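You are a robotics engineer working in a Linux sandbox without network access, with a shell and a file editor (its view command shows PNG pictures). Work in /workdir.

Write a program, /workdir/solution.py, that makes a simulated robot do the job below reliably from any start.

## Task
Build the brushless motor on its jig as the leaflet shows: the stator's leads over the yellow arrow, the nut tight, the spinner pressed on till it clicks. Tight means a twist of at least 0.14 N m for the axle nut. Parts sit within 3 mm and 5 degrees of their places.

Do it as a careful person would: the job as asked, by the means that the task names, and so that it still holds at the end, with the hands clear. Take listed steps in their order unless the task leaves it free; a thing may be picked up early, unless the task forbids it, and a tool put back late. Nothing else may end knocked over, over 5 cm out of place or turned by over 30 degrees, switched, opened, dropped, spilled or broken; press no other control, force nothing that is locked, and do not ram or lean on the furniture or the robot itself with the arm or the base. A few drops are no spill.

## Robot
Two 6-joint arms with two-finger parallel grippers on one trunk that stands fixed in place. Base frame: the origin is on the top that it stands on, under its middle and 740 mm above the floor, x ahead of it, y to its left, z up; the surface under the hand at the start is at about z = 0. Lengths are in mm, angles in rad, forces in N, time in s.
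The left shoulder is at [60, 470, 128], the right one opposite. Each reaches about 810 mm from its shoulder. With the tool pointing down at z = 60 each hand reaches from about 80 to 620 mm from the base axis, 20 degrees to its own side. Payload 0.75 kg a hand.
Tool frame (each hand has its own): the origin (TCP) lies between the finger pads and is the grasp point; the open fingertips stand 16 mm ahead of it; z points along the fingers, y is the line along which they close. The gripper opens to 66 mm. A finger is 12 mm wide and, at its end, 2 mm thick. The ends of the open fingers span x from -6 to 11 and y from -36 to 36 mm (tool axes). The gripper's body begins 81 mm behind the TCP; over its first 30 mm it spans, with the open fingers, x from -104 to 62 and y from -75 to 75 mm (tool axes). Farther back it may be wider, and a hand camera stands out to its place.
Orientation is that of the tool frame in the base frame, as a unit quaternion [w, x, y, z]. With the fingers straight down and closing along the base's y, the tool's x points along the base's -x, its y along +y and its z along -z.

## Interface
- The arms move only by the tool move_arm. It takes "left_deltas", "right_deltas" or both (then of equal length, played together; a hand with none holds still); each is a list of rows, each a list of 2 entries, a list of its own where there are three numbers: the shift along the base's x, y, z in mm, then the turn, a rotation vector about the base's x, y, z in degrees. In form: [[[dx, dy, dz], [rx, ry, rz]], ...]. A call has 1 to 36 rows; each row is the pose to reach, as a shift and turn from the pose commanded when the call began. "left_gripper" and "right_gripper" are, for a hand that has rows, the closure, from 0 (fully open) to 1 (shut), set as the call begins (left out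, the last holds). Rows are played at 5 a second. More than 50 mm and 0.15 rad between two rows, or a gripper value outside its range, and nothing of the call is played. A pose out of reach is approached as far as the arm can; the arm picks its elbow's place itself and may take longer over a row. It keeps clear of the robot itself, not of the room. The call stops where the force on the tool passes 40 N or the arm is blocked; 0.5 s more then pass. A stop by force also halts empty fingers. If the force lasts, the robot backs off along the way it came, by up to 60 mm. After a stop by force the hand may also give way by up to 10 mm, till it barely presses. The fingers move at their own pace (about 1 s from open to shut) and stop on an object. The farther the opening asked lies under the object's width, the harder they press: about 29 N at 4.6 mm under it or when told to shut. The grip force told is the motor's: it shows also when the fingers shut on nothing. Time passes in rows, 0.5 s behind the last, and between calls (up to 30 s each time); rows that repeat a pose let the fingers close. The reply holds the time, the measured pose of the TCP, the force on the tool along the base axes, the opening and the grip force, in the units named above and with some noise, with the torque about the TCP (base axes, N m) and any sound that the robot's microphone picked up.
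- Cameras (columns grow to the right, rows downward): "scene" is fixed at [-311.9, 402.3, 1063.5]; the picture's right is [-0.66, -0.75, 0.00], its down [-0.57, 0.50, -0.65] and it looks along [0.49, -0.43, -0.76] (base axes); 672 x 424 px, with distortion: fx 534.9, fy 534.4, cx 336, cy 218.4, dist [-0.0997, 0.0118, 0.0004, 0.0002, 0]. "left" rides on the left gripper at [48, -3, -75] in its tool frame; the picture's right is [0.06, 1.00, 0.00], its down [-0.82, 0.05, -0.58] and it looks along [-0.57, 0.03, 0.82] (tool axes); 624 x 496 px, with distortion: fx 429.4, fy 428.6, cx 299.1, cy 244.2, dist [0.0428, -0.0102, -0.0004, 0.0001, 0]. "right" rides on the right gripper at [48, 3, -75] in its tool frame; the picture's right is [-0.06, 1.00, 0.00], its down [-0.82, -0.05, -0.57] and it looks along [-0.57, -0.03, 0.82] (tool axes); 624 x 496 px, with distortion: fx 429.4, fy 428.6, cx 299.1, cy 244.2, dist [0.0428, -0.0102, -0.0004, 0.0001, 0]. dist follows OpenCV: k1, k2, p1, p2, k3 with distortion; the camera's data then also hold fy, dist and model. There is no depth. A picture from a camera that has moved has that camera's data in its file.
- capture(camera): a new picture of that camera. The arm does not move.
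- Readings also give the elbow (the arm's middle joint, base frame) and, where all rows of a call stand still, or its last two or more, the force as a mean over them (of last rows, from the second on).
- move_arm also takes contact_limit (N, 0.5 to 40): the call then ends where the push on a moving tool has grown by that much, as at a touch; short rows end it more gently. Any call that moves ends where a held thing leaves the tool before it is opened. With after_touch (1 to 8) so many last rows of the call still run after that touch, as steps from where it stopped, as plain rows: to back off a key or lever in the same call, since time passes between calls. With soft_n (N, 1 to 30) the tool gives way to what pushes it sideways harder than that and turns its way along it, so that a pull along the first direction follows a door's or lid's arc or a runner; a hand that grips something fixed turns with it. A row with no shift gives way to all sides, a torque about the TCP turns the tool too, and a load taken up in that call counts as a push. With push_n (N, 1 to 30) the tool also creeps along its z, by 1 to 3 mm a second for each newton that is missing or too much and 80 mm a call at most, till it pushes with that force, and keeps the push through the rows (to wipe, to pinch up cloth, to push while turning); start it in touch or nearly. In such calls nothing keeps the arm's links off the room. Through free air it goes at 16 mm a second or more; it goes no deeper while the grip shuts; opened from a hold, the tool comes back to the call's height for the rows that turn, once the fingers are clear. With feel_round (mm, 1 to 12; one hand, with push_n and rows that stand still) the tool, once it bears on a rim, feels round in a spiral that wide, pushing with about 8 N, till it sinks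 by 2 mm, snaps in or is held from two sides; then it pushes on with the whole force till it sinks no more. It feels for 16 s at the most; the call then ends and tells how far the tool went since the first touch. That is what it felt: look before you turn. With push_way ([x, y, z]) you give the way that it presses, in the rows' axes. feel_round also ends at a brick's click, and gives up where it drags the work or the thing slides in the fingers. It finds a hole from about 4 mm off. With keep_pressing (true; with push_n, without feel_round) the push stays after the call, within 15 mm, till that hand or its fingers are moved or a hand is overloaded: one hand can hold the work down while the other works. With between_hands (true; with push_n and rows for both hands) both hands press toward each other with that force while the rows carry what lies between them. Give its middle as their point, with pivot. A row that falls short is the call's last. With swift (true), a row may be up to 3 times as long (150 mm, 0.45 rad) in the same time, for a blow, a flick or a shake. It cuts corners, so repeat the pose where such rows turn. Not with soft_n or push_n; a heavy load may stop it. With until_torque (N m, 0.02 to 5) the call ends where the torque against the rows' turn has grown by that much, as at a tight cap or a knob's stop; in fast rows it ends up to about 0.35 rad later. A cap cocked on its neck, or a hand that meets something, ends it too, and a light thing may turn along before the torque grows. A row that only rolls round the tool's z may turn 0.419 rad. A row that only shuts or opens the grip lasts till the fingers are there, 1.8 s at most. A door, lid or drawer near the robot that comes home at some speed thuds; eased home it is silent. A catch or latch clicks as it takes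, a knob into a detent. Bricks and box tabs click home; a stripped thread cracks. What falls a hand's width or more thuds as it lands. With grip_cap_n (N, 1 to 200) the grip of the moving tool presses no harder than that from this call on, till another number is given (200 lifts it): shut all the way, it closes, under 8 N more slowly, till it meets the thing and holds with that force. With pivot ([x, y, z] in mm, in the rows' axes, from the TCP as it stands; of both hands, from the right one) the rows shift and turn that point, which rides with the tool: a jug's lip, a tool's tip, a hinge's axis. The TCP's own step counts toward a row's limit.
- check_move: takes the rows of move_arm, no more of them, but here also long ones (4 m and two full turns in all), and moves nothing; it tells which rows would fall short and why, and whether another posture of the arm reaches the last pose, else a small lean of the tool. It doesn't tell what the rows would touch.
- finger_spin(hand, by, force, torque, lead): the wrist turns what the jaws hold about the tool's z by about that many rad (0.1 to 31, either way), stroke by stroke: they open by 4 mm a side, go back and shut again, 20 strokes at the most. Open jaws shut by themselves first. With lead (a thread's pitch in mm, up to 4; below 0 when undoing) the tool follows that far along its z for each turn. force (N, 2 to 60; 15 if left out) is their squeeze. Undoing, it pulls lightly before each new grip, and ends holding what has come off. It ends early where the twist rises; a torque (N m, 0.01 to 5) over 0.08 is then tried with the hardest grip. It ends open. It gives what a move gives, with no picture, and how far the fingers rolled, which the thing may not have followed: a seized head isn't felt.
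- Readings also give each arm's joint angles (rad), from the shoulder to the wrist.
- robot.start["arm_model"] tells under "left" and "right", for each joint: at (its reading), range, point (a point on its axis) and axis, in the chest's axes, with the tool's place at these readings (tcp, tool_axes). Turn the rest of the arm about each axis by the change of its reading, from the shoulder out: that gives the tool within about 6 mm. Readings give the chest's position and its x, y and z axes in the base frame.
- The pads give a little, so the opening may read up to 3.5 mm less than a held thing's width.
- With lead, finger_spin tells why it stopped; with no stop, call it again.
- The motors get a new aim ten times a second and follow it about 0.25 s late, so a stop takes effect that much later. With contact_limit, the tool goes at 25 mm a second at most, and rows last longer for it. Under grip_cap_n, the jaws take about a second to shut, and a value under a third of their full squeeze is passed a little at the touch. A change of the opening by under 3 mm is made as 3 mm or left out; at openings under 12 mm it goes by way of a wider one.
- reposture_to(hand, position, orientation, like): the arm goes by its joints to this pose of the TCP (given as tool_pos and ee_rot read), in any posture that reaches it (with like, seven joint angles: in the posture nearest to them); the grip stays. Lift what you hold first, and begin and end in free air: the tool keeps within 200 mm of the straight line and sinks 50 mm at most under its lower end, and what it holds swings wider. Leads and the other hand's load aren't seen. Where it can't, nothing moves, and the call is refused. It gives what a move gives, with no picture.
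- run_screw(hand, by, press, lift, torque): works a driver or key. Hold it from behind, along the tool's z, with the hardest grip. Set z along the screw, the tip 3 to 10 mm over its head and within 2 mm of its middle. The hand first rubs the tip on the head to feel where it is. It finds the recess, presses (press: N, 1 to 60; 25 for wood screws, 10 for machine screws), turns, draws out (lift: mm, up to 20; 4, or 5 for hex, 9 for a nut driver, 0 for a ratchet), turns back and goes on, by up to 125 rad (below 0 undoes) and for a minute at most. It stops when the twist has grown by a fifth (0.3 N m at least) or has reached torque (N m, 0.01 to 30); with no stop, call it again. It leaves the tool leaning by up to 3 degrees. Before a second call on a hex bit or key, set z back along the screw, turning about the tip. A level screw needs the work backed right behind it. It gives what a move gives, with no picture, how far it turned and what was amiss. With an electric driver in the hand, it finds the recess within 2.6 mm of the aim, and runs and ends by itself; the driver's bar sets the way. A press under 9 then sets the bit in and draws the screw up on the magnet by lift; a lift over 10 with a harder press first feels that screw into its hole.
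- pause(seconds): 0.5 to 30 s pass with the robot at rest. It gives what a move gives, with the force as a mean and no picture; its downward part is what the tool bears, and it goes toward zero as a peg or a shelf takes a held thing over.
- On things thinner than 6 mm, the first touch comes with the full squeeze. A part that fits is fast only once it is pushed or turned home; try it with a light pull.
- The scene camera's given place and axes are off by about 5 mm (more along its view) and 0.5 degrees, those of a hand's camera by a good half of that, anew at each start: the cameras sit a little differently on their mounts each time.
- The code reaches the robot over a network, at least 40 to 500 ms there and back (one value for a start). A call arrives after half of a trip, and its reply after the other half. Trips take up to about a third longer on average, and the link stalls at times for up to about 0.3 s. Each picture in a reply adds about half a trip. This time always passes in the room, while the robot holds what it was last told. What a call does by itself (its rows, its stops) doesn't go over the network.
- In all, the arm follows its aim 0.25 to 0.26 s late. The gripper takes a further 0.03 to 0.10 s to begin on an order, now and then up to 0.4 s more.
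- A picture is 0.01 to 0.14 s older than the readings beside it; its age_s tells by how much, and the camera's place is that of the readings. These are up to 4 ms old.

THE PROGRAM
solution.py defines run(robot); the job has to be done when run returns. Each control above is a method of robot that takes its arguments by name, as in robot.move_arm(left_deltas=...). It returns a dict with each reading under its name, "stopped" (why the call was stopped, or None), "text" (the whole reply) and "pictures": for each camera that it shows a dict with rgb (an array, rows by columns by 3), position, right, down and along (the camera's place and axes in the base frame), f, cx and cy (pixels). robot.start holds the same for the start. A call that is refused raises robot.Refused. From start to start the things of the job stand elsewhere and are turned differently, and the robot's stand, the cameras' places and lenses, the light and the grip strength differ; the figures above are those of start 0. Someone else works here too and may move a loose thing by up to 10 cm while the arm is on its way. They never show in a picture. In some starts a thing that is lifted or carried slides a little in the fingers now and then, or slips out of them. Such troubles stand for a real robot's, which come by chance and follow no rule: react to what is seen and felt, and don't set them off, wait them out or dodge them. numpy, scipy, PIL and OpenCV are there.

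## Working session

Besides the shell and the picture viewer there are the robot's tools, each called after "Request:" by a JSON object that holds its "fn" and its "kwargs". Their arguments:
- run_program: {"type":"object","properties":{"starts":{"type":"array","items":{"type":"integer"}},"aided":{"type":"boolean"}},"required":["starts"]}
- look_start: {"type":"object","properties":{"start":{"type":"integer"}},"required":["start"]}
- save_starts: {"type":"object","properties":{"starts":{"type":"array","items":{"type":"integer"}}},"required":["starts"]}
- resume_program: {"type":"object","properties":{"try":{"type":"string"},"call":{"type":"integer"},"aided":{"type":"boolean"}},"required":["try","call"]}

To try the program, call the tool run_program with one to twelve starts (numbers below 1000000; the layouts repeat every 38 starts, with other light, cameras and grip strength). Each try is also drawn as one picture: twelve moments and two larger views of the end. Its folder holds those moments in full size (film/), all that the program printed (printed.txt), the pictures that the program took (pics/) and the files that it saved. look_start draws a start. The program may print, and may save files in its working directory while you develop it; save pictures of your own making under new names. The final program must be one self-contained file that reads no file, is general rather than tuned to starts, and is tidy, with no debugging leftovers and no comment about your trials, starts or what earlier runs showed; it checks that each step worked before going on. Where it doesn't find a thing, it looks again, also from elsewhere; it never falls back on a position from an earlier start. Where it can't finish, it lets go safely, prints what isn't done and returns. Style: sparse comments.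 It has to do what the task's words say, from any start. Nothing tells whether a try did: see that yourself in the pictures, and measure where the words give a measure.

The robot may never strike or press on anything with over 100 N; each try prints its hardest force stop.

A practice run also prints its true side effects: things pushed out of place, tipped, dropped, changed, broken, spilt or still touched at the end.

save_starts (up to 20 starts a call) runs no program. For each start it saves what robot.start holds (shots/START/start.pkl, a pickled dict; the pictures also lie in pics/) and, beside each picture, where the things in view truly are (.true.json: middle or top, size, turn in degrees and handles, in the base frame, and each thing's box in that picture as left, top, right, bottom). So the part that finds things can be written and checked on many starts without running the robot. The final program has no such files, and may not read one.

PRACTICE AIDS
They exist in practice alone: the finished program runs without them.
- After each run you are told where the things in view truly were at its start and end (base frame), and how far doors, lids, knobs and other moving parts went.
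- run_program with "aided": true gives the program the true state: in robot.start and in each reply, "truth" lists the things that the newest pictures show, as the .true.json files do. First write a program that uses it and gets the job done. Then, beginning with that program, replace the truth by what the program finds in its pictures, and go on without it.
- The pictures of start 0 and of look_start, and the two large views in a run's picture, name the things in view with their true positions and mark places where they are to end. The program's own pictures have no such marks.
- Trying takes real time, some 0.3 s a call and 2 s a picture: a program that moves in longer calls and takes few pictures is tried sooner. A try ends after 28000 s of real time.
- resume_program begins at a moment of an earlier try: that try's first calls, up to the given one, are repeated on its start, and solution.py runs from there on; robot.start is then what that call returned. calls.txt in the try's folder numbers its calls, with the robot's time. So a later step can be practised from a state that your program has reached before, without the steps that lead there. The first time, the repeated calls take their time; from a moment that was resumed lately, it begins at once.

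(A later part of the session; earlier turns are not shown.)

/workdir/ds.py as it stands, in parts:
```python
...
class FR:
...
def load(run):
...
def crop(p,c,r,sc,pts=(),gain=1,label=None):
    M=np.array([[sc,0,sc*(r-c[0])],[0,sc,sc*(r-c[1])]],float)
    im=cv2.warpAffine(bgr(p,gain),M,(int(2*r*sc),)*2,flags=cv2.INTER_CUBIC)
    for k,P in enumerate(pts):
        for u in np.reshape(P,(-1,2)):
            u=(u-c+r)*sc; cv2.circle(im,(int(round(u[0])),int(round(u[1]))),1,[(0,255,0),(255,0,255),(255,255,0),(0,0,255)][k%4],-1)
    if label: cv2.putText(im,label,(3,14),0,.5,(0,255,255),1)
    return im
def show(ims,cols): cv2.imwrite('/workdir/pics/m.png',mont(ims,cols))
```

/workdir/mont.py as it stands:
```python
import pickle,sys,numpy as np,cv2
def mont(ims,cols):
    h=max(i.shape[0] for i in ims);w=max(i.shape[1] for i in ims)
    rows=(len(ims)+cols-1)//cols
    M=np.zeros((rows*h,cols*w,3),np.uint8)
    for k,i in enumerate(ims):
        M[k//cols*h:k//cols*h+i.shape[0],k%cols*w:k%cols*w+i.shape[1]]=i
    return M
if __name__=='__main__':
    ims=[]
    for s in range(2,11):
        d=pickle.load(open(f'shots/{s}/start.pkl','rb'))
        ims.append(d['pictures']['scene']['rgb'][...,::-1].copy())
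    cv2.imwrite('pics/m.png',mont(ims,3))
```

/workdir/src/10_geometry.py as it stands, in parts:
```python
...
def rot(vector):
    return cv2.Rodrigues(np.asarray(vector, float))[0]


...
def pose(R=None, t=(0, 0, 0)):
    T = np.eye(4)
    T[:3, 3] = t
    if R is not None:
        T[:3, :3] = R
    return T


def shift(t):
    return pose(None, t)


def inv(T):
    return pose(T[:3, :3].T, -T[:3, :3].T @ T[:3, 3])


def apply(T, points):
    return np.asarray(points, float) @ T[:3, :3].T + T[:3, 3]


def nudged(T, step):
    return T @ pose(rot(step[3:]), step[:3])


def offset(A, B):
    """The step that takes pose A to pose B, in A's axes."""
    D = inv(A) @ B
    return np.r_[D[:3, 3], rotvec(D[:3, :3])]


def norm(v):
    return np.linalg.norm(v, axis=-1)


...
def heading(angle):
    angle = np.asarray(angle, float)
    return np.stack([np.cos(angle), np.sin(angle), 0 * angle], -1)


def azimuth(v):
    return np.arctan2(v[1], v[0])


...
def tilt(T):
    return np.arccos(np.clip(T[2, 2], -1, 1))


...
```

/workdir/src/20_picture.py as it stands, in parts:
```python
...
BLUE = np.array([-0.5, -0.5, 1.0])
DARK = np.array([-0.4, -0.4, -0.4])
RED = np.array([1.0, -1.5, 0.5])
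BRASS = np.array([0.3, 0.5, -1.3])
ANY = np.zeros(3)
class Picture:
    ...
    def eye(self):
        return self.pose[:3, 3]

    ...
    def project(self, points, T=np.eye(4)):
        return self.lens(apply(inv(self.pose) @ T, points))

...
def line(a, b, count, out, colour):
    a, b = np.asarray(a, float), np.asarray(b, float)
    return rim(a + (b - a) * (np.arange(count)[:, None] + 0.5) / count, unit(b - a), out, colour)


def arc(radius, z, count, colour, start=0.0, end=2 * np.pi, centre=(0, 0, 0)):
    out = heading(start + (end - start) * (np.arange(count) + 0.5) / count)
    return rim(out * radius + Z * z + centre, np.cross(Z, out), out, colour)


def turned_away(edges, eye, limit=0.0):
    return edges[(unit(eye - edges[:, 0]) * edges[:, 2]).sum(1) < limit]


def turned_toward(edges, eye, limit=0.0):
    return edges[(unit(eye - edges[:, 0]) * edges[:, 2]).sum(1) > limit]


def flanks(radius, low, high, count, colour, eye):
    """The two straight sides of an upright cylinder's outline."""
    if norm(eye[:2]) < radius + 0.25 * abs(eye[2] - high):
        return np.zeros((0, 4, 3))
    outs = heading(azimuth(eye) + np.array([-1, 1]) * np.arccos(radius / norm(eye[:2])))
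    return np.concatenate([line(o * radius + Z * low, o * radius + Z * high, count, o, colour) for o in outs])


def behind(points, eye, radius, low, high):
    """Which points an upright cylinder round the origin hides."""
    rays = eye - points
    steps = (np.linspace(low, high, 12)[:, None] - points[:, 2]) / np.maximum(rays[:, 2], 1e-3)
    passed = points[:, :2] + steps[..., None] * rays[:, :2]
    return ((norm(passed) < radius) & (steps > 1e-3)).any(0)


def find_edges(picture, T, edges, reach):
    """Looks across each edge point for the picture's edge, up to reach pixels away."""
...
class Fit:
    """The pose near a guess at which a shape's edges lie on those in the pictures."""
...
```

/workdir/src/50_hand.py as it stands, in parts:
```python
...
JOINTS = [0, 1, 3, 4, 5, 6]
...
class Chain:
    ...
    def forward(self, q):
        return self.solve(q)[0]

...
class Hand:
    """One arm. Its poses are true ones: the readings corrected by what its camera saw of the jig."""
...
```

```bash
cd /workdir && cat > f4.py <<'E'
from ds import *
np.set_printoptions(suppress=True,precision=3,linewidth=200)
for run in ['008_start9','008_start1','008_start2']:
  P,H,d=load(run); F=[p for p in P if p.tag=='fingers']; h=H['left']; R0=None
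  for p in F:
    o=[l[3] for l in d['log'][:p.n] if p.side+'_ee_rot' in l[3]][-1]; w,*xyz=o[p.side+'_ee_rot']; read=pose(Rotation.from_quat([*xyz,w]).as_matrix(),o[p.side+'_tool_pos'])
    q=np.array(o['left_joint angles'])[JOINTS]; fk=h.chain.forward(q); c=p.told@inv(h.seat)
    if R0 is None: R0,F0,C0=read,fk,c
    k=[1,1,1,1e3,1e3,1e3]
    print((offset(R0,read)*k).round(1),(offset(F0,fk)*k).round(1),(offset(C0,c)*k).round(1),q)
  print()
print(o['text']); print(d['log'][p.n-1][3]['pictures']['left']['right'].tolist())
E
python3 f4.py
```

```text
[0. 0. 0. 0. 0. 0.] [0. 0. 0. 0. 0. 0.] [0. 0. 0. 0. 0. 0.] [ 0.586 -0.253  2.356  0.063  1.025  1.361]
[-0.1 -0.4 -0.2  6.3  0.5 -1.7] [-0.   0.   0.1  5.9 -1.2 -2. ] [ 0.  -0.3 -0.   6.5 -1.  -2.4] [ 0.586 -0.257  2.36   0.063  1.019  1.363]
[-0.1 -0.1 -0.1  6.3  0.5 -1.7] [-0.   0.   0.1  5.9 -1.2 -4. ] [ 0.1 -0.1  0.1  6.1 -1.  -2.5] [ 0.586 -0.257  2.36   0.063  1.019  1.365]
[-0.1  0.1 -0.   6.3  0.5 -1.7] [-0.   0.   0.1  5.9 -1.2 -4. ] [ 0.1  0.2  0.2  5.7 -0.9 -2.5] [ 0.586 -0.257  2.36   0.063  1.019  1.365]
[-0.   0.3 -0.   4.6 -0.3 -4.4] [ 0.   0.4  0.3  4.9 -1.1 -4.1] [ 0.1  0.3  0.2  5.6 -0.8 -2.7] [ 0.586 -0.257  2.361  0.063  1.019  1.365]

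[0. 0. 0. 0. 0. 0.] [0. 0. 0. 0. 0. 0.] [0. 0. 0. 0. 0. 0.] [ 0.646 -0.278  2.407  0.014  0.958  1.468]
[-0.3  0.   0.3 -1.6  3.7 -0.1] [-0.3  0.7  0.2 -0.5  3.9 -0.9] [-0.2  0.1 -0.   0.5  4.  -0.1] [ 0.641 -0.279  2.409  0.019  0.958  1.461]
[-0.5  0.2  0.4 -1.6  3.7 -0.1] [-0.7  0.3  0.2  1.3  2.   0.3] [-0.5  0.4  0.1  0.3  2.4  0.3] [ 0.641 -0.279  2.409  0.017  0.956  1.461]
[0.1 0.2 0.4 0.  0.1 1.8] [ 0.   0.3  0.3  1.  -0.1 -0. ] [ 0.3  0.6  0.   0.4  0.7 -0.3] [ 0.646 -0.279  2.409  0.014  0.956  1.468]
[0.1 0.4 0.4 2.1 5.3 1.7] [-0.1  0.5  0.   2.5  3.6  0.1] [ 0.1  0.5 -0.1  1.1  4.6 -0.3] [ 0.642 -0.281  2.41   0.019  0.956  1.461]

[0. 0. 0. 0. 0. 0.] [0. 0. 0. 0. 0. 0.] [0. 0. 0. 0. 0. 0.] [ 0.67  -0.258  2.402 -0.038  0.979  1.492]
[ 0.1  0.5 -0.2  0.2  4.4 -7.1] [ 0.1  0.   0.   0.2  4.1 -5.8] [ 0.   0.5 -0.   0.3  3.1 -5.9] [ 0.667 -0.258  2.402 -0.033  0.979  1.492]
[ 0.1  0.6 -0.1  0.2  4.4 -4.5] [ 0.2  0.4  0.3 -0.8  4.2 -5.8] [-0.   0.6  0.   0.5  3.  -5.8] [ 0.667 -0.258  2.403 -0.033  0.979  1.492]
[ 0.1  0.8 -0.1  0.2  4.4 -4.5] [ 0.1 -0.1 -0.2  3.2  3.8 -5.8] [ 0.   0.8  0.   0.7  2.8 -5.7] [ 0.667 -0.26   2.403 -0.033  0.977  1.492]
[ 0.1  0.9 -0.   2.8  3.4 -4.5] [-0.1  0.6  0.3  1.1  2.4 -4.6] [-0.   1.   0.1  0.9  2.6 -5.5] [ 0.667 -0.26   2.405 -0.035  0.977  1.492]

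time: 239.7
left_tool_pos: [249.1, 328.4, 70.9]
left_ee_rot: [0.018, -0.392, 0.92, -0.002]
left_wrist_force: [4.3, -3.0, -1.4]
left_mean force: [4.46, -3.19, -0.61]
left_moment: [0.08, 0.17, 0.05]
left_width: 0.0
left_grasp_force: 26.0
left_joint angles: [0.667, -0.26, 0.0, 2.405, -0.035, 0.977, 1.492]
left_elbow: [45.1, 481.9, 433.1]
right_tool_pos: [331.5, -454.0, 252.3]
right_ee_rot: [0.003, 0.003, 1.0, -0.03]
right_wrist_force: [0.0, -0.3, 0.3]
right_mean force: [-0.2, 0.07, 0.22]
right_moment: [-0.01, 0.04, 0.0]
right_width: 66.1
right_grasp_force: 0.2
right_joint angles: [0.101, -0.288, 0.0, 1.794, -0.059, 1.634, 0.103]
right_elbow: [31.9, -472.9, 432.9]
left joints allow a turn about the tool's z of: [4.538, -1.571]
chest position: [0.1, -0.0, 128.1]
chest axes: [[1.0, 0.0, 0.0], [0.0, 1.0, 0.0], [0.0, 0.0, 1.0]]
[-0.7623, 0.6469, -0.0189]
```

```bash
cd /workdir && cat > f1.py <<'E'
from ds import *
import copy
G=[]; FL=[]
for run in ['008_start1','008_start2','008_start7','008_start9']:
    P,H,d=load(run)
    for side in('left','right'):
        g=[]
        for p in P:
            if p.side==side and (p.tag=='fingers' and p.width>10 or p.tag in('survey','axle nut')):
                S0=p.hand.seat.copy(); S0[:3,3]=[47.7,3 if side=='right' else -3,-75]; p.pose=S0; g.append(p)
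        G.append(g); FL.append(H[side].flaws[12:18])
for s in range(10,38):
    d=pickle.load(open(f'shots/{s}/start.pkl','rb'))
    for side in('left','right'):
        h=Hand(FR(d),side); p=Picture(d['pictures'][side]); p.pose=h.seat.copy(); p.pose[:3,3]=[47.7,3 if side=='right' else -3,-75]; p.width=66.; G.append([p])
def shape(par,w):
    a,b,k,m,n,t,g=par; E=[]
    for s in(-1,1):
        y=s*(w/2+g)
        E.append(line((a-1.5,y,16),(-b+1.5,y,16),6,-s*Y,DARK))
        E.append(line((-b-k*2,y,14),(-b-k*50,y,-34),14,-s*Y-X,DARK))
        E.append(line((a+m*1.5,y+s*(t+n*1.5),14.5),(a+m*14,y+s*(t+n*14),2),10,X+Z,DARK))
    return np.concatenate(E)
par=np.array([7,3,.17,.23,.32,1.1,0.]); pri=np.array([3,3,6,.005,.005,.005])
TS=[]
for g in G:
    p=[p for p in g if p.width>60]
    fits=[Fit(p,lambda e:shape(par,66),np.eye(4),[4,4,4,.005,.005,.005],(14,8,4,2),start=shift([x,y,0])) for x in(-3,3) for y in(-4,0,4)]
    f=max(fits,key=lambda f:f.hits); TS.append(f.pose)
keep=[i for i in range(len(G))]
for it,reach in enumerate([6,4,3,2,2,2]):
    A=[];B=[]; n=7+6*len(G)
    for gi,g in enumerate(G):
        for p in g:
            T=TS[gi]; E=shape(par,p.width); f,nn,good,vis=find_edges(p,T,E,reach)
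            r=lambda par,T:((p.project(shape(par,p.width)[:,0],T)-f)*nn).sum(1)[good]
            r0=r(par,T); J=np.zeros((len(r0),n))
            for k in range(7): J[:,k]=(r(par+np.eye(7)[k]*1e-3,T)-r0)/1e-3
            for k in range(6): J[:,7+6*gi+k]=(r(par,nudged(T,np.eye(6)[k]*1e-4))-r0)/1e-4
            w=1/np.sqrt(1+(r0/(reach/3))**2)/.7; A.append(J*w[:,None]); B.append(r0*w)
    nb=len(np.concatenate(B)); med=np.median(abs(np.concatenate(B)))*.7
    for gi,g in enumerate(G):
        c=g[0].pose; f=lambda T:offset(c,inv(T)@c)/pri; r0=f(TS[gi]); J=np.zeros((6,n))
        for k in range(6): J[:,7+6*gi+k]=(f(nudged(TS[gi],np.eye(6)[k]*1e-4))-r0)/1e-4
        A.append(J);B.append(r0)
    J=np.zeros((7,n)); s=1/np.array([2,2,1,.1,1,1,.5]); J[:,:7]=np.diag(s); A.append(J); B.append((par-[6,6,.19,.4,.4,1,0])*s)
    x=-np.linalg.lstsq(np.concatenate(A),np.concatenate(B),rcond=None)[0]; par=par+x[:7]; TS=[nudged(T,x[7+6*i:13+6*i]) for i,T in enumerate(TS)]
    S=np.array([offset(g[0].pose,inv(T)@g[0].pose) for g,T in zip(G,TS)])*[1,1,1,1e3,1e3,1e3]
    print(reach,par.round(3).tolist(),med,S.mean(0),S.std(0))
for i in range(8): print(S[i],FL[i]*[1,1,1,1e3,1e3,1e3])
ims=[]
for gi in(0,1,10,11):
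    p=G[gi][0]; u=p.project(shape(par,p.width)[:,0],TS[gi])
    ims+= [crop(p,u[3],50,4,[u],1.5),crop(p,u[33],50,4,[u],1.5)]
show(ims,4)
E
time python3 f1.py
```

```text
6 [8.817, 1.401, 0.167, 0.225, 0.35, 1.126, 0.256] 0.13189529659716626 [-0.02  0.52 -0.97  0.12  0.51  0.35] [1.19 1.66 3.29 6.08 6.61 4.38]
4 [8.803, 1.41, 0.167, 0.221, 0.364, 1.172, 0.25] 0.09164253015425937 [-0.02  0.51 -0.94  0.11  0.5   0.32] [1.18 1.66 3.29 6.09 6.65 4.25]
3 [8.767, 1.409, 0.167, 0.22, 0.369, 1.277, 0.201] 0.08778291176253193 [-0.03  0.48 -0.79  0.12  0.55  0.26] [1.18 1.66 3.29 6.1  6.69 4.13]
2 [8.727, 1.405, 0.167, 0.219, 0.371, 1.387, 0.146] 0.08479382584611529 [-0.04  0.45 -0.61  0.14  0.62  0.19] [1.17 1.66 3.28 6.03 6.71 4.01]
2 [8.702, 1.401, 0.167, 0.219, 0.37, 1.457, 0.113] 0.08119811928127425 [-0.04  0.43 -0.51  0.14  0.66  0.16] [1.16 1.66 3.28 6.01 6.76 3.97]
2 [8.689, 1.399, 0.167, 0.22, 0.369, 1.497, 0.098] 0.0817879650980957 [-0.04  0.43 -0.46  0.14  0.66  0.16] [1.16 1.66 3.28 6.01 6.79 3.96]
[ 2.76  0.68 -1.09 -1.11  5.69 -2.12] [ 0.86  1.17 -0.85 -2.6  -0.96  0.08]
[-0.4  -1.67  4.96 -6.14  2.37  9.39] [ 0.16 -2.06  4.76 -4.21  1.36  1.59]
[-0.67  0.09 -3.77 10.49 -8.21 -6.44] [-0.4  -0.86 -5.18 -2.22 -4.14 -2.5 ]
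[ 1.3   0.96  0.45 -7.48 12.78  3.67] [  3.04  -0.45   0.96 -12.7   -0.46  -1.3 ]
[ -0.35  -1.14   3.75  -7.63 -10.05  -3.19] [ 0.39 -0.67 -0.52  0.45 -0.58  1.94]
[ 0.43  3.99 -4.26 -2.75 11.03  3.8 ] [ 1.67  2.83 -3.21 -7.71  2.49  1.35]
[ -2.37  -0.15  -2.02   8.88 -17.49  -1.02] [-1.32 -1.64 -1.82  0.58  0.85 -0.56]
[-1.03  0.12  1.4  -0.59  2.95  0.51] [-0.11 -0.57  0.55 -5.39 -1.   -0.43]
real	0m5.776s
user	0m6.256s
sys	0m0.556s
```

View /workdir/pics/m.png

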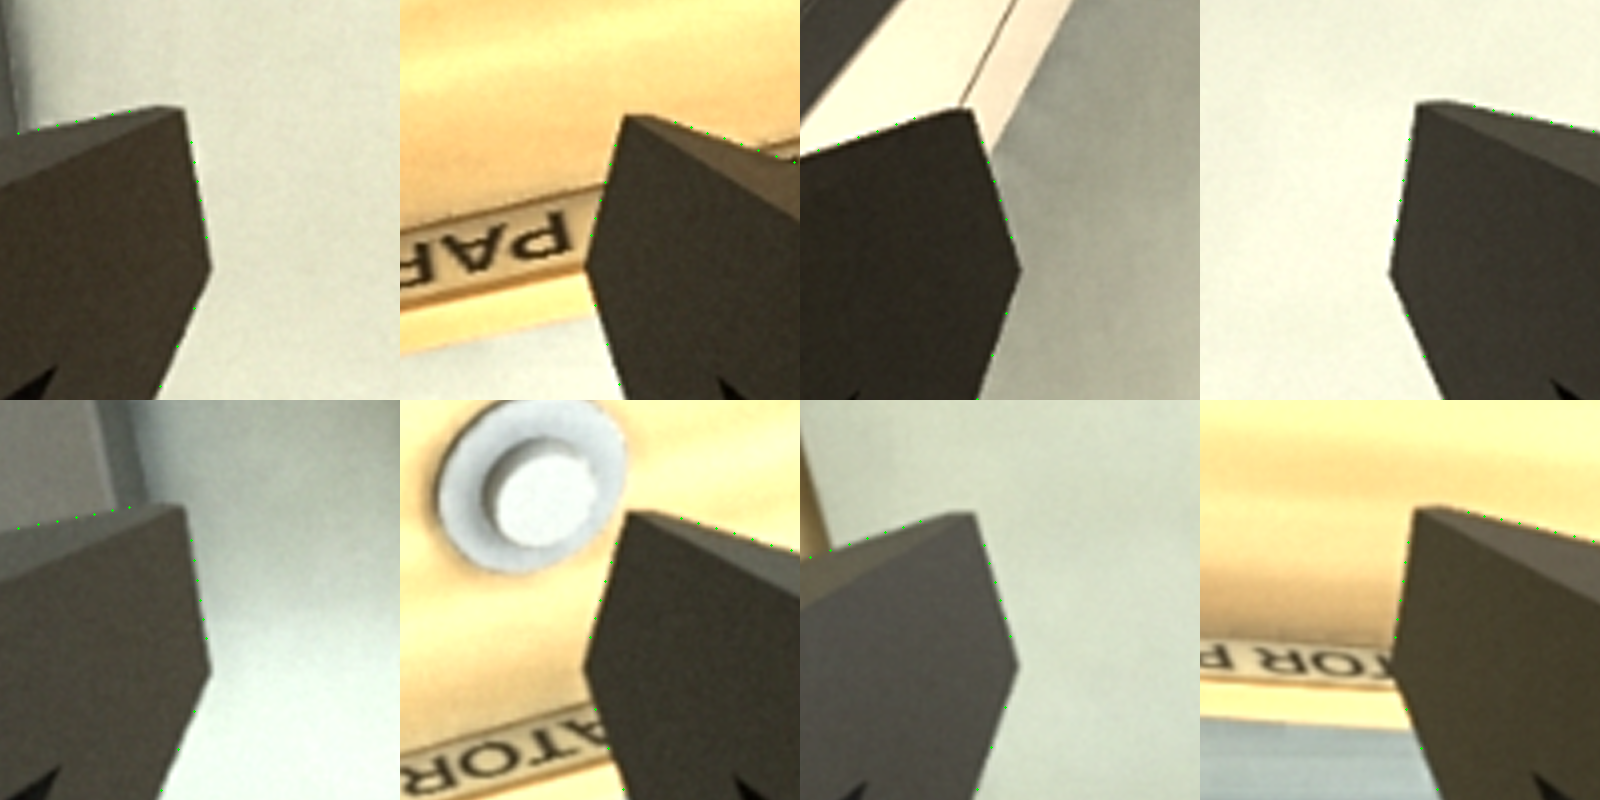

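```bash
cd /workdir
cat > v2.py <<'E'
from ds import *
import sys
name=sys.argv[1]; R=float(sys.argv[2]); ims=[]
for run in ['008_start1','008_start2','008_start7','008_start9']:
    P,H,d=load(run); k=0
    for p in P:
        if p.tag!=name: continue
        cs=[np.array(t['centre']) for t in p.truth if t['name']==name]
        if not cs: continue
        c=min(cs,key=lambda c:norm(p.project(c)-p.centre)); u=p.project(c); r=R*429/norm(p.eye-c)
        if k<3: ims.append(crop(p,u,r,200/r,label=f'{run[-1]} {p.n}'))
        k+=1
show(ims,4)
E
python3 v2.py 'wound stator' 45; cp pics/m.png pics/m1.png; python3 v2.py 'rotor bell' 42; cp pics/m.png pics/m2.png
```

```text
(no output)
```

View /workdir/pics/m1.png

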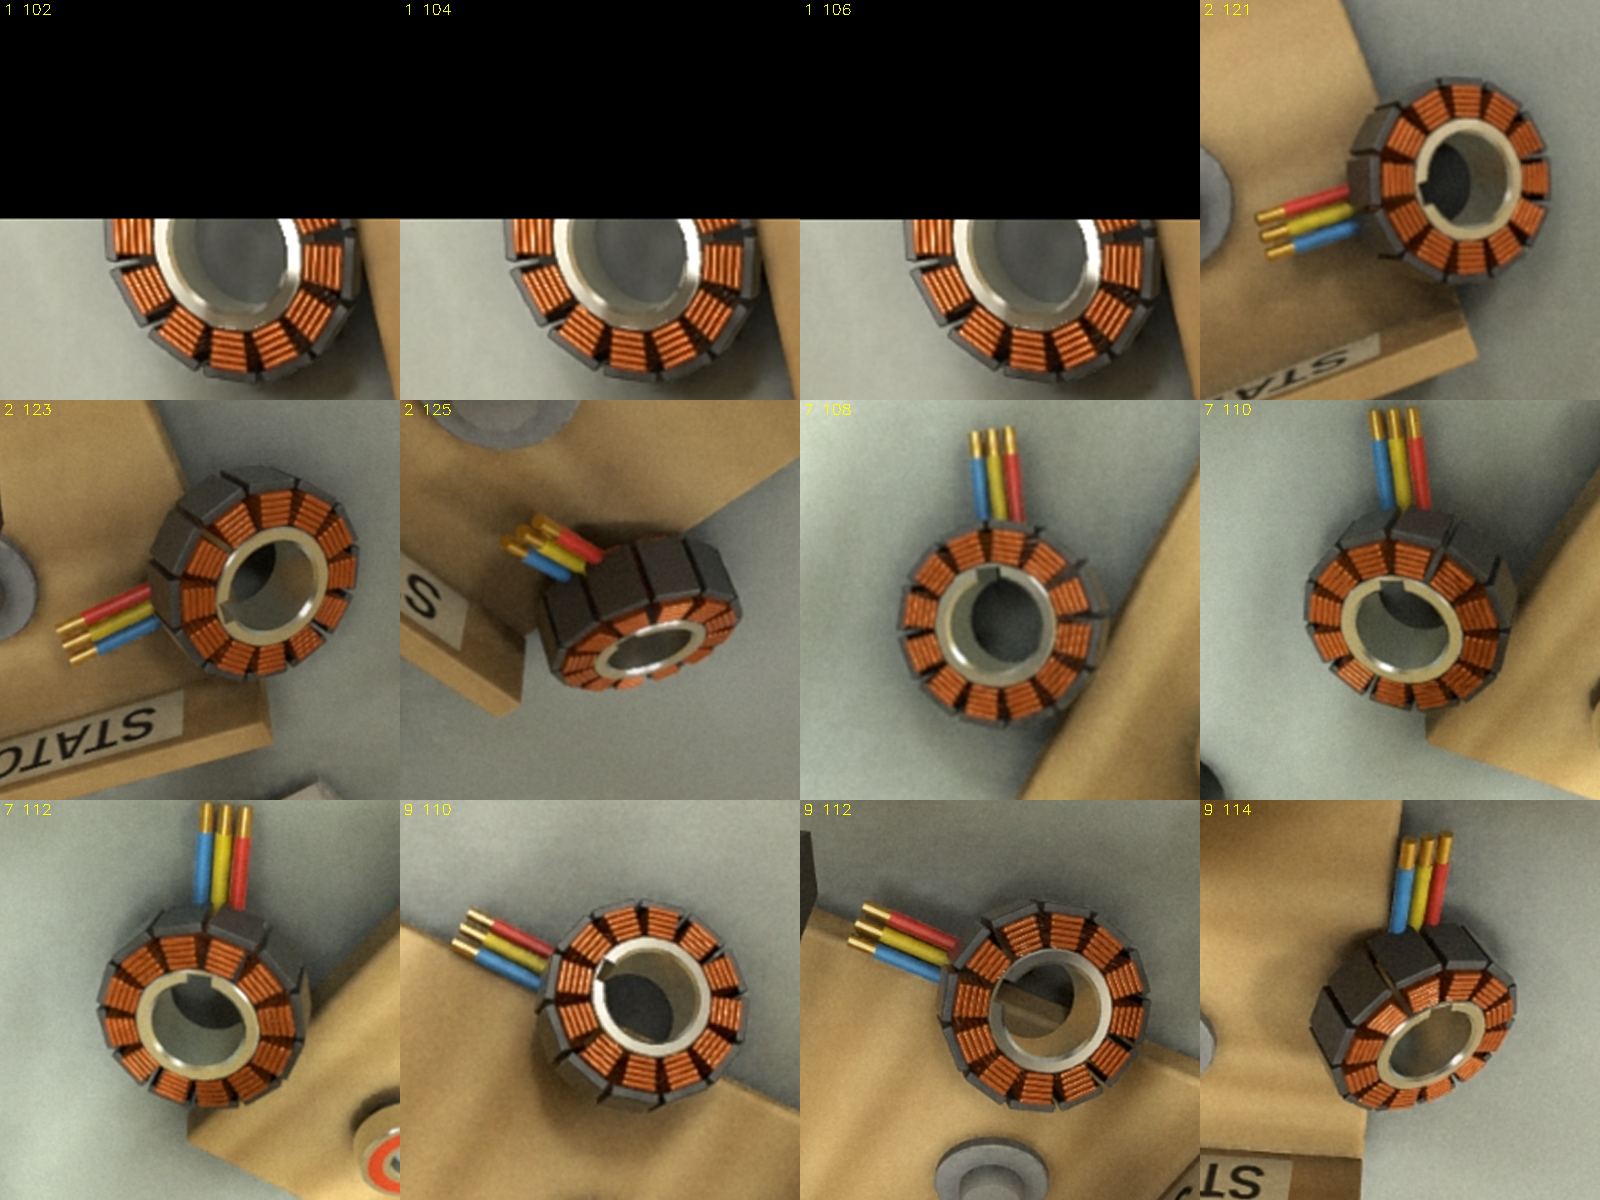

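View /workdir/pics/m2.png

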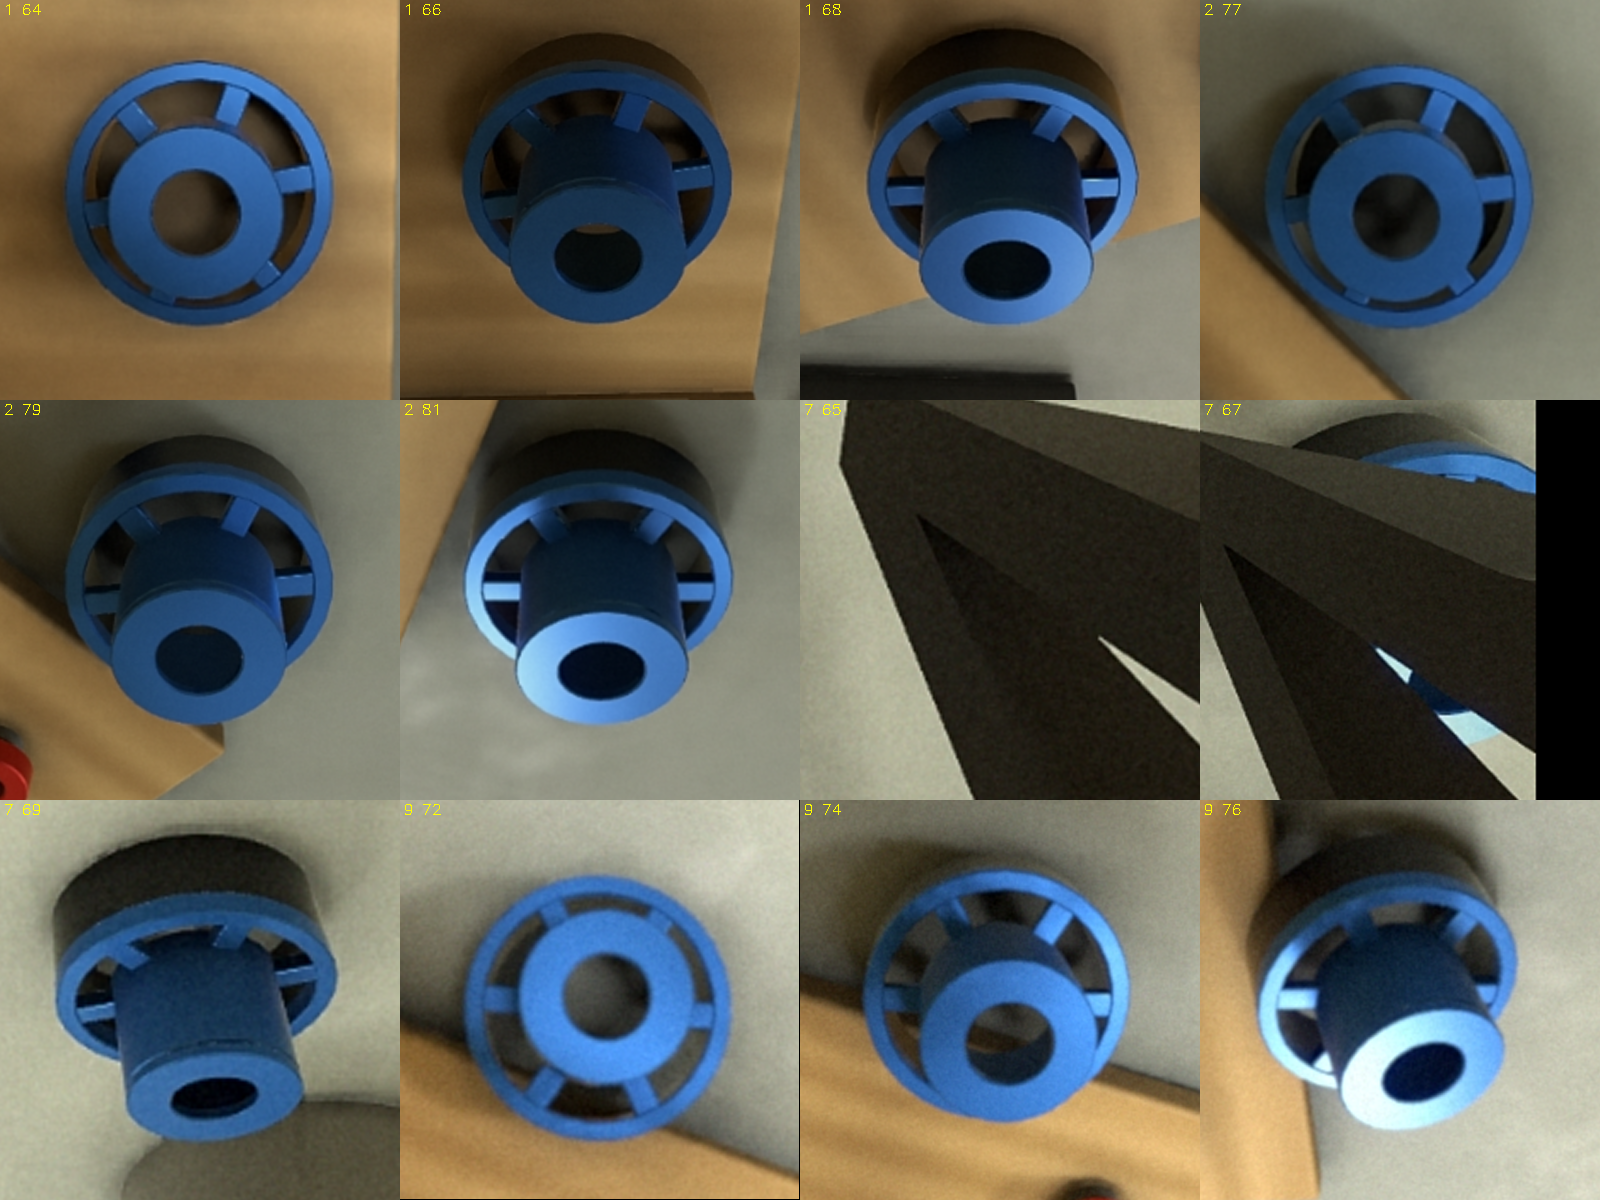

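```bash
cd /workdir && cat > v3.py <<'E'
from ds import *
ims=[]
D={run:load(run)[0] for run in ['008_start1','008_start2','008_start7','008_start9']}
for name,R in [('ball bearing',22),('brass spacer',18),('axle collar',20),('axle nut',22),('spinner cap',42)]:
  row=[]
  for run,P in D.items():
    k=0
    for p in P:
        if p.tag!=name: continue
        cs=[np.array(t['centre']) for t in p.truth if t['name']==name]
        if not cs: continue
        c=min(cs,key=lambda c:norm(p.project(c)-p.centre)); u=p.project(c); r=R*429/norm(p.eye-c)
        if norm(u-p.centre)<120: row.append(crop(p,u,r,130/r,label=f'{run[-1]} {p.n}')); k+=1
  idx=np.linspace(0,len(row)-1,7).round().astype(int); ims+=[row[i] for i in idx]
show(ims,7)
E
python3 v3.py
```

```text
(no output)
```

View /workdir/pics/m.png

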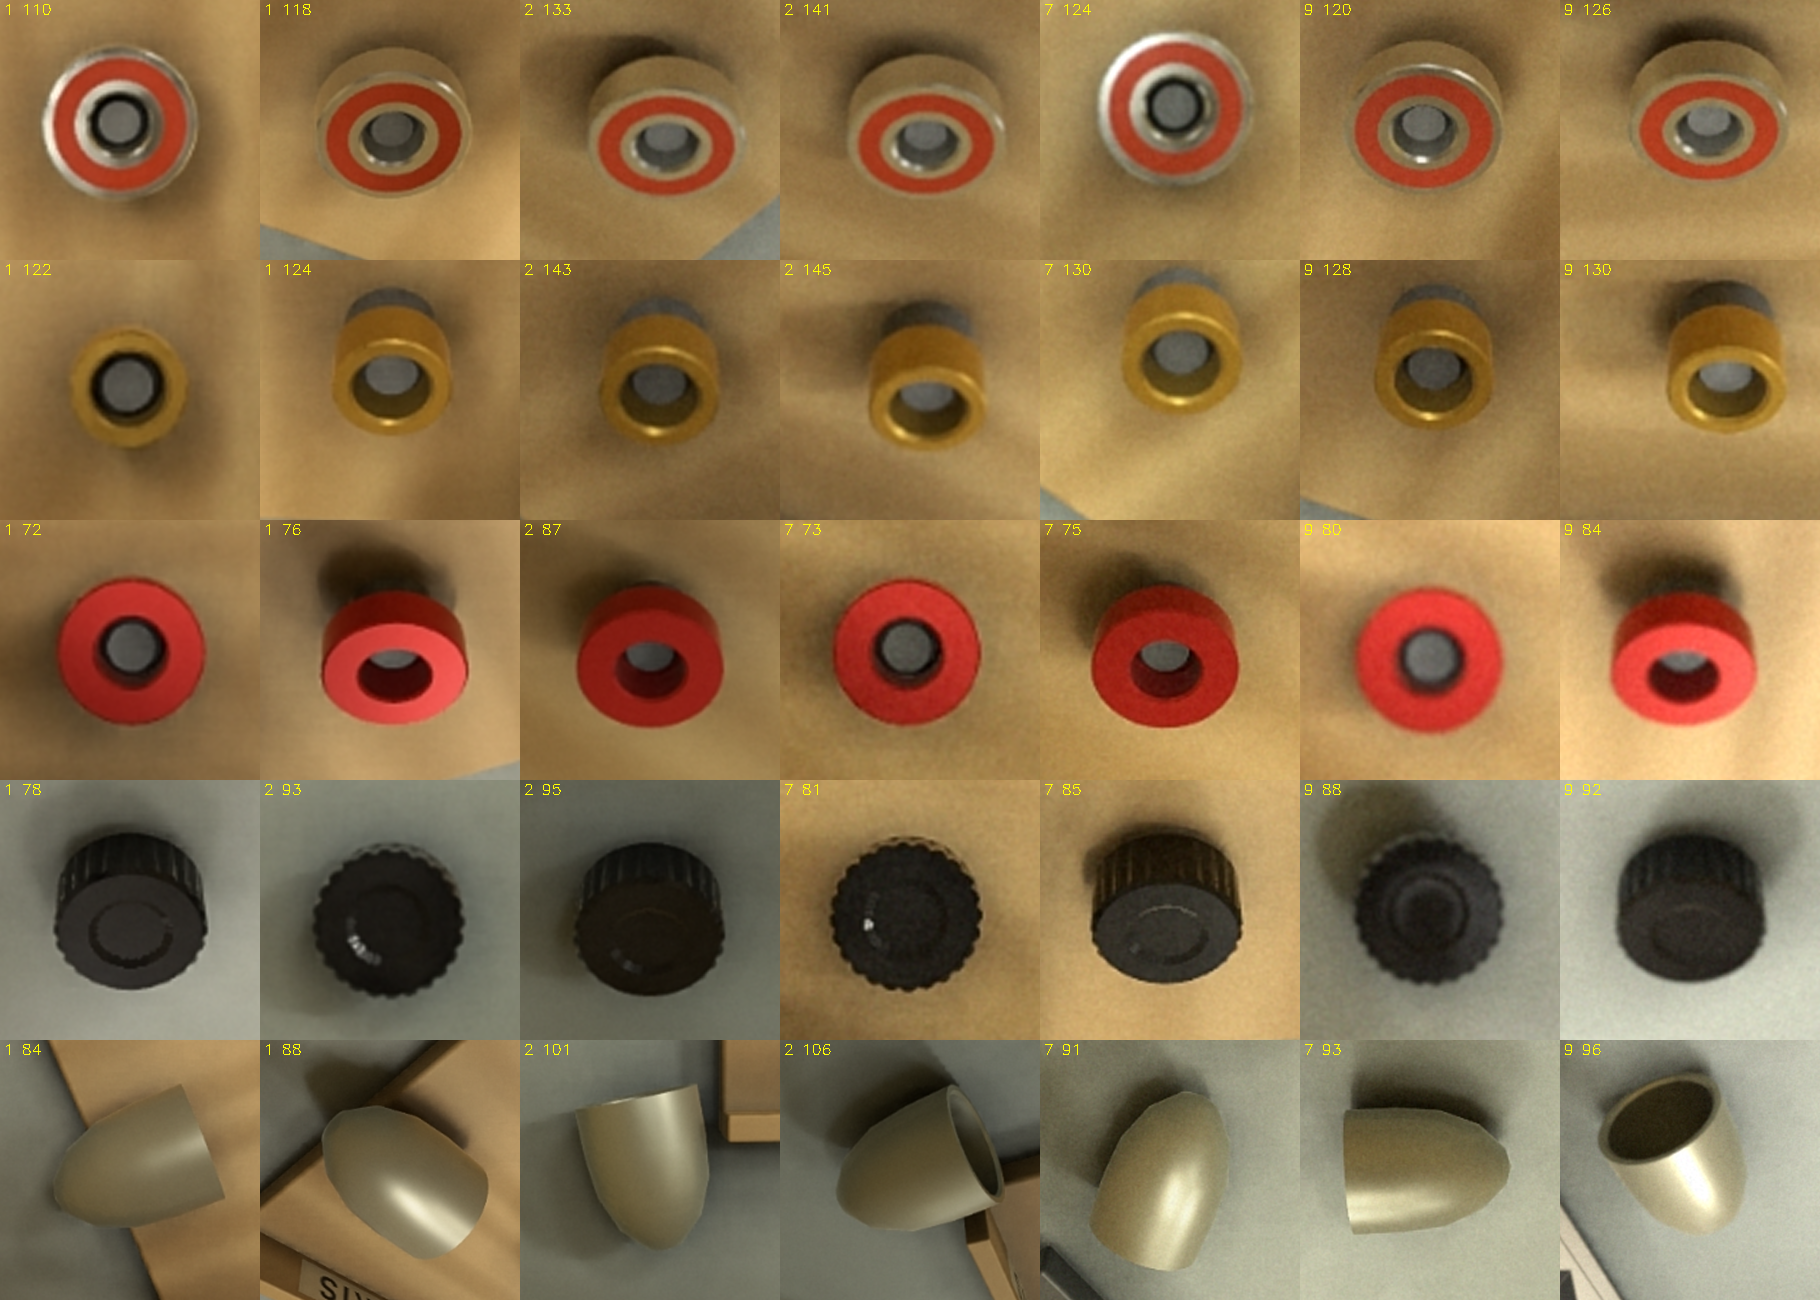

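```bash
cd /workdir && cat > p1.py <<'E'
from ds import *
import sys
D={run:load(run)[0] for run in ['008_start1','008_start2','008_start7','008_start9']}
COPPER=np.array([1.0,-0.6,-0.4])
def outline(r,low,high,n,col,eye,bottom=True):
    E=[turned_away(arc(r,high,n,col),eye,0.1),flanks(r,low+1,high-1,4,col,eye)]
    if bottom: E.append(turned_toward(arc(r,low,n,col),eye,0.1))
    return np.concatenate(E)
def bearing(p,eye): return np.concatenate([arc(p[0],8,32,RED),arc(p[1],8,24,-RED)])
def spacer(p,eye): return np.concatenate([outline(p[0],p[2],p[3],28,BRASS,eye),turned_toward(arc(p[1],p[3],20,-BRASS),eye,0)])
def collar(p,eye): return np.concatenate([outline(p[0],p[2],10,32,RED,eye),turned_toward(arc(p[1],10,20,-RED),eye,0)])
def nut(p,eye): return outline(p[0],0,p[1],36,DARK,eye,False)
def bell(p,eye):
    R,ri,zr,zl,rh,rt=p; H=41
    e=np.concatenate([turned_away(arc(R,zr,48,BLUE),eye,0.05),turned_toward(arc(R,zl,48,BLUE),eye,0.05)])
    e=e[~behind(e[:,0],eye,rh+1.5,zr,H)]
    return np.concatenate([e,turned_away(arc(rh,H,36,ANY),eye,.05),arc(rt,H,24,ANY),flanks(rh,zr+8,H-3,4,ANY,eye)])
def stator(p,eye):
    ri,ro,z,hw,rh,rb,zl,r0,r1,yl=p; E=[]
    for a in (np.arange(12)+.5)*np.pi/6:
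        u,v=heading(a),heading(a+np.pi/2)
        E.append(line(u*ro-v*2+Z*z,u*ro+v*2+Z*z,2,u,COPPER)); E.append(line(u*ri-v*2+Z*18,u*ri+v*2+Z*18,2,-u,COPPER))
        for s in(-1,1): E.append(turned_away(line(u*16+v*s*hw+Z*z,u*19+v*s*hw+Z*z,2,v*s,COPPER),eye,0))
    L=np.concatenate([line((r0,yl,zl),(r1,yl,zl),8,Y,BLUE),line((r0,-yl,zl),(r1,-yl,zl),8,-Y,RED)])
    return np.concatenate(E+[L[~behind(L[:,0],eye,23.5,0,18)]])
M={'ball bearing':(bearing,[10.6,7.1],8),'brass spacer':(spacer,[7.5,5.3,0,9],9),'axle collar':(collar,[10,5.3,2],10),'axle nut':(nut,[12.2,12.5],13),
 'rotor bell':(bell,[27,23.5,19,16,16,8],41),'wound stator':(stator,[12.7,19.7,17.5,3.5,12.5,10.3,2,26,35,6],18)}
def go(name):
    fn,par,H=M[name]; par=np.array(par,float); par0=par.copy(); G=[];TS=[];T0=[]
    for run,P in D.items():
        ts=[t for t in P[-1].truth if t['name']==name]+[t for p in P if p.tag==name for t in p.truth if t['name']==name]
        seen=[]
        for t in ts:
            c=np.array(t['centre'])
            if any(norm(c-s)<5 for s in seen): continue
            seen.append(c)
            g=[p for p in P if p.tag==name and norm(p.project(c)-p.centre)<120 and any(norm(np.array(u['centre'])-c)<3 for u in p.truth)]
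            if len(g)<2: continue
            T=shift(c-Z*H/2); tl=.3 if t['tilt'] else .01
            starts=[T]
            if name=='wound stator': starts=[pose(rot(Z*a),T[:3,3]-heading(a)*11)@pose(rot([x,y,0])) for a in np.radians(t['yaw']+np.array([90,-90])) for x in(-.3,0,.3) for y in(-.3,0,.3)]
            elif t['tilt']: starts=[T@pose(rot([x,y,0])) for x in(-.2,0,.2) for y in(-.2,0,.2)]
            f=max((Fit(g,lambda e:fn(par,e),s,[5,5,5,tl,tl,.1],(14,10,6,4,3,2)) for s in starts),key=lambda f:f.hits)
            G.append(g);TS.append(f.pose);T0.append((t,f.pose,tl))
    k=len(par)
    for reach in(4,3,3,2,2,2):
        A=[];B=[];n=k+6*len(G)
        for gi,g in enumerate(G):
            for p in g:
                T=TS[gi]; eye=apply(inv(T),p.eye); E=fn(par,eye); f,nn,good,vis=find_edges(p,T,E,reach)
                r=lambda par,T:((p.project(fn(par,eye)[:,0],T)-f)*nn).sum(1)[good]
                r0=r(par,T); J=np.zeros((len(r0),n))
                for j in range(k):
                    try: J[:,j]=(r(par+np.eye(k)[j]*1e-5,T)-r0)/1e-5
                    except ValueError: pass
                for j in range(6): J[:,k+6*gi+j]=(r(par,nudged(T,np.eye(6)[j]*1e-4))-r0)/1e-4
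                # each view may be off a little
                w=1/np.sqrt(1+(r0/1.)**2)/.7; J*=w[:,None]; r0=r0*w; V=J[:,k+6*gi:k+6*gi+3]; Q=np.linalg.cholesky(np.linalg.inv(np.eye(len(r0))+V@V.T*.7**2)).T
                A.append(Q@J); B.append(Q@r0)
            J=np.zeros((6,n)); s=1/np.array([3,3,2,T0[gi][2],T0[gi][2],.1]); J[:,k+6*gi:k+6*gi+6]=np.diag(s); A.append(J); B.append(offset(T0[gi][1],TS[gi])*s)
        J=np.zeros((k,n)); J[:,:k]=np.eye(k); A.append(J); B.append(par-par0)
        x=-np.linalg.lstsq(np.concatenate(A),np.concatenate(B),rcond=None)[0]; par=par+x[:k]; TS=[nudged(T,x[k+6*i:k+6+6*i]) for i,T in enumerate(TS)]
    print(name,par); ims=[]
    for g,T,(t,_,tl) in zip(G,TS,T0):
        print('  ',g[0].run,apply(T,Z*H/2)-t['centre'],round(np.degrees(tilt(T)),1),t['tilt'],round(np.degrees(azimuth(T[:3,0]))),t['yaw'],t['centre'],t['size'])
        for p in g[:3]:
            f=Fit([p],lambda e:fn(par,e),T,[3,3,3,.02,.02,.02],(4,3,2)); c=apply(f.pose,Z*H/2); r=(H+12)*429/norm(p.eye-c)*(1.4 if 'stat' in name else 1)
            ims.append(crop(p,p.project(c),r,150/r,[p.project(fn(par,apply(inv(f.pose),p.eye))[:,0],f.pose)],label=f'{f.hits} {f.quality:.2f} {offset(T,f.pose)[:3].round(1)}'))
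    return (ims+ims+ims)[:6] if len(sys.argv)<2 else ims
ims=[]
for name in (sys.argv[1:] or M): ims+=go(name)
show(ims,6)
E
python3 p1.py
```

```text
ball bearing [11.23  7.48]
   008_start1 [-1.82  0.99 -1.28] 1.0 0 0 -60.0 [175.0, 86.0, 23.0] [25.0, 25.0, 8.0]
   008_start1 [-1.15  1.01 -0.63] 0.4 0 0 -60.0 [228.0, -5.0, 23.0] [25.0, 25.0, 8.0]
   008_start2 [-0.8   1.83  1.12] 0.7 0 0 -109.0 [302.0, 140.0, 23.0] [25.0, 25.0, 8.0]
   008_start2 [-0.08  1.97  0.03] 0.9 0 0 -109.0 [268.0, 40.0, 23.0] [25.0, 25.0, 8.0]
   008_start7 [-0.48  4.91 -1.3 ] 0.9 0 0 -99.0 [259.0, 135.0, 23.0] [25.0, 25.0, 8.0]
   008_start7 [-1.21  4.93 -2.29] 0.6 0 0 -99.0 [243.0, 31.0, 23.0] [25.0, 25.0, 8.0]
   008_start9 [-2.34  1.79 -0.38] 0.9 0 0 -75.0 [251.0, 91.0, 23.0] [25.0, 25.0, 8.0]
   008_start9 [-2.21  1.95 -0.38] 0.7 0 0 -75.0 [278.0, -10.0, 23.0] [25.0, 25.0, 8.0]
brass spacer [7.8  5.19 0.01 8.39]
   008_start1 [-0.17  1.13  0.8 ] 0.2 0 0 -60.0 [310.0, 42.0, 24.0] [15.0, 15.0, 9.0]
   008_start2 [-0.82  2.34  0.93] 0.5 0 0 -109.0 [358.0, 10.0, 24.0] [15.0, 15.0, 9.0]
   008_start7 [-2.77  6.41  0.85] 0.3 0 0 -99.0 [337.0, 17.0, 24.0] [15.0, 15.0, 9.0]
   008_start9 [-2.87  3.68 -0.47] 0.1 0 0 -75.0 [370.0, 14.0, 24.0] [15.0, 15.0, 9.0]
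axle collar [10.84  5.31  3.33]
   008_start1 [-0.67 -0.1   0.85] 0.6 0 0 -62.0 [266.0, -345.0, 22.0] [20.0, 20.0, 10.0]
   008_start2 [0.2  0.01 0.61] 0.5 0 0 -86.0 [272.0, -282.0, 22.0] [20.0, 20.0, 10.0]
   008_start7 [ 0.12 -0.74  0.78] 0.6 0 0 -84.0 [317.0, -285.0, 22.0] [20.0, 20.0, 10.0]
   008_start9 [ 1.08  0.56 -0.22] 0.6 0 0 -93.0 [333.0, -338.0, 22.0] [20.0, 20.0, 10.0]
axle nut [12.29 12.51]
   008_start1 [ 0.09 -0.75  0.86] 0.3 0 0 -19.0 [456.0, -87.0, 7.0] [25.0, 24.0, 13.0]
   008_start2 [ 1.93 -0.24 -0.68] 0.7 0 0 -159.0 [345.0, -476.0, 7.0] [25.0, 24.0, 13.0]
   008_start7 [ 0.6  -0.43 -0.1 ] 0.5 0 0 20.0 [421.0, -276.0, 19.0] [25.0, 24.0, 13.0]
   008_start9 [ 0.   -0.14 -1.51] 0.2 0 0 37.0 [185.0, -106.0, 7.0] [25.0, 24.0, 13.0]
rotor bell [28.24 23.5  19.04 19.35 16.47  8.31]
   008_start1 [-0.43 -0.8  -0.06] 0.1 0 0 -52.0 [317.0, -317.0, 33.0] [54.0, 54.0, 41.0]
   008_start2 [ 0.42 -0.08 -0.58] 0.4 0 0 -154.0 [199.0, -287.0, 21.0] [54.0, 54.0, 41.0]
   008_start9 [1.21 0.07 0.24] 15.1 15 2 -77.0 [267.0, -388.0, 27.0] [54.0, 54.0, 41.0]
wound stator [13.75 20.91 17.69  3.44 12.5  10.3   2.66 26.   35.    5.77]
   008_start2 [ 3.98 11.92 -3.96] 24.8 26 -116 -25.0 [419.0, 135.0, 23.0] [44.0, 66.0, 18.0]
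   008_start7 [ 2.82 -3.28 -1.25] 16.1 16 115 -154.0 [176.0, 51.0, 14.0] [44.0, 66.0, 18.0]
   008_start9 [ 7.83  5.04 -1.8 ] 26.8 27 -166 -77.0 [305.0, 150.0, 18.0] [44.0, 66.0, 18.0]
```

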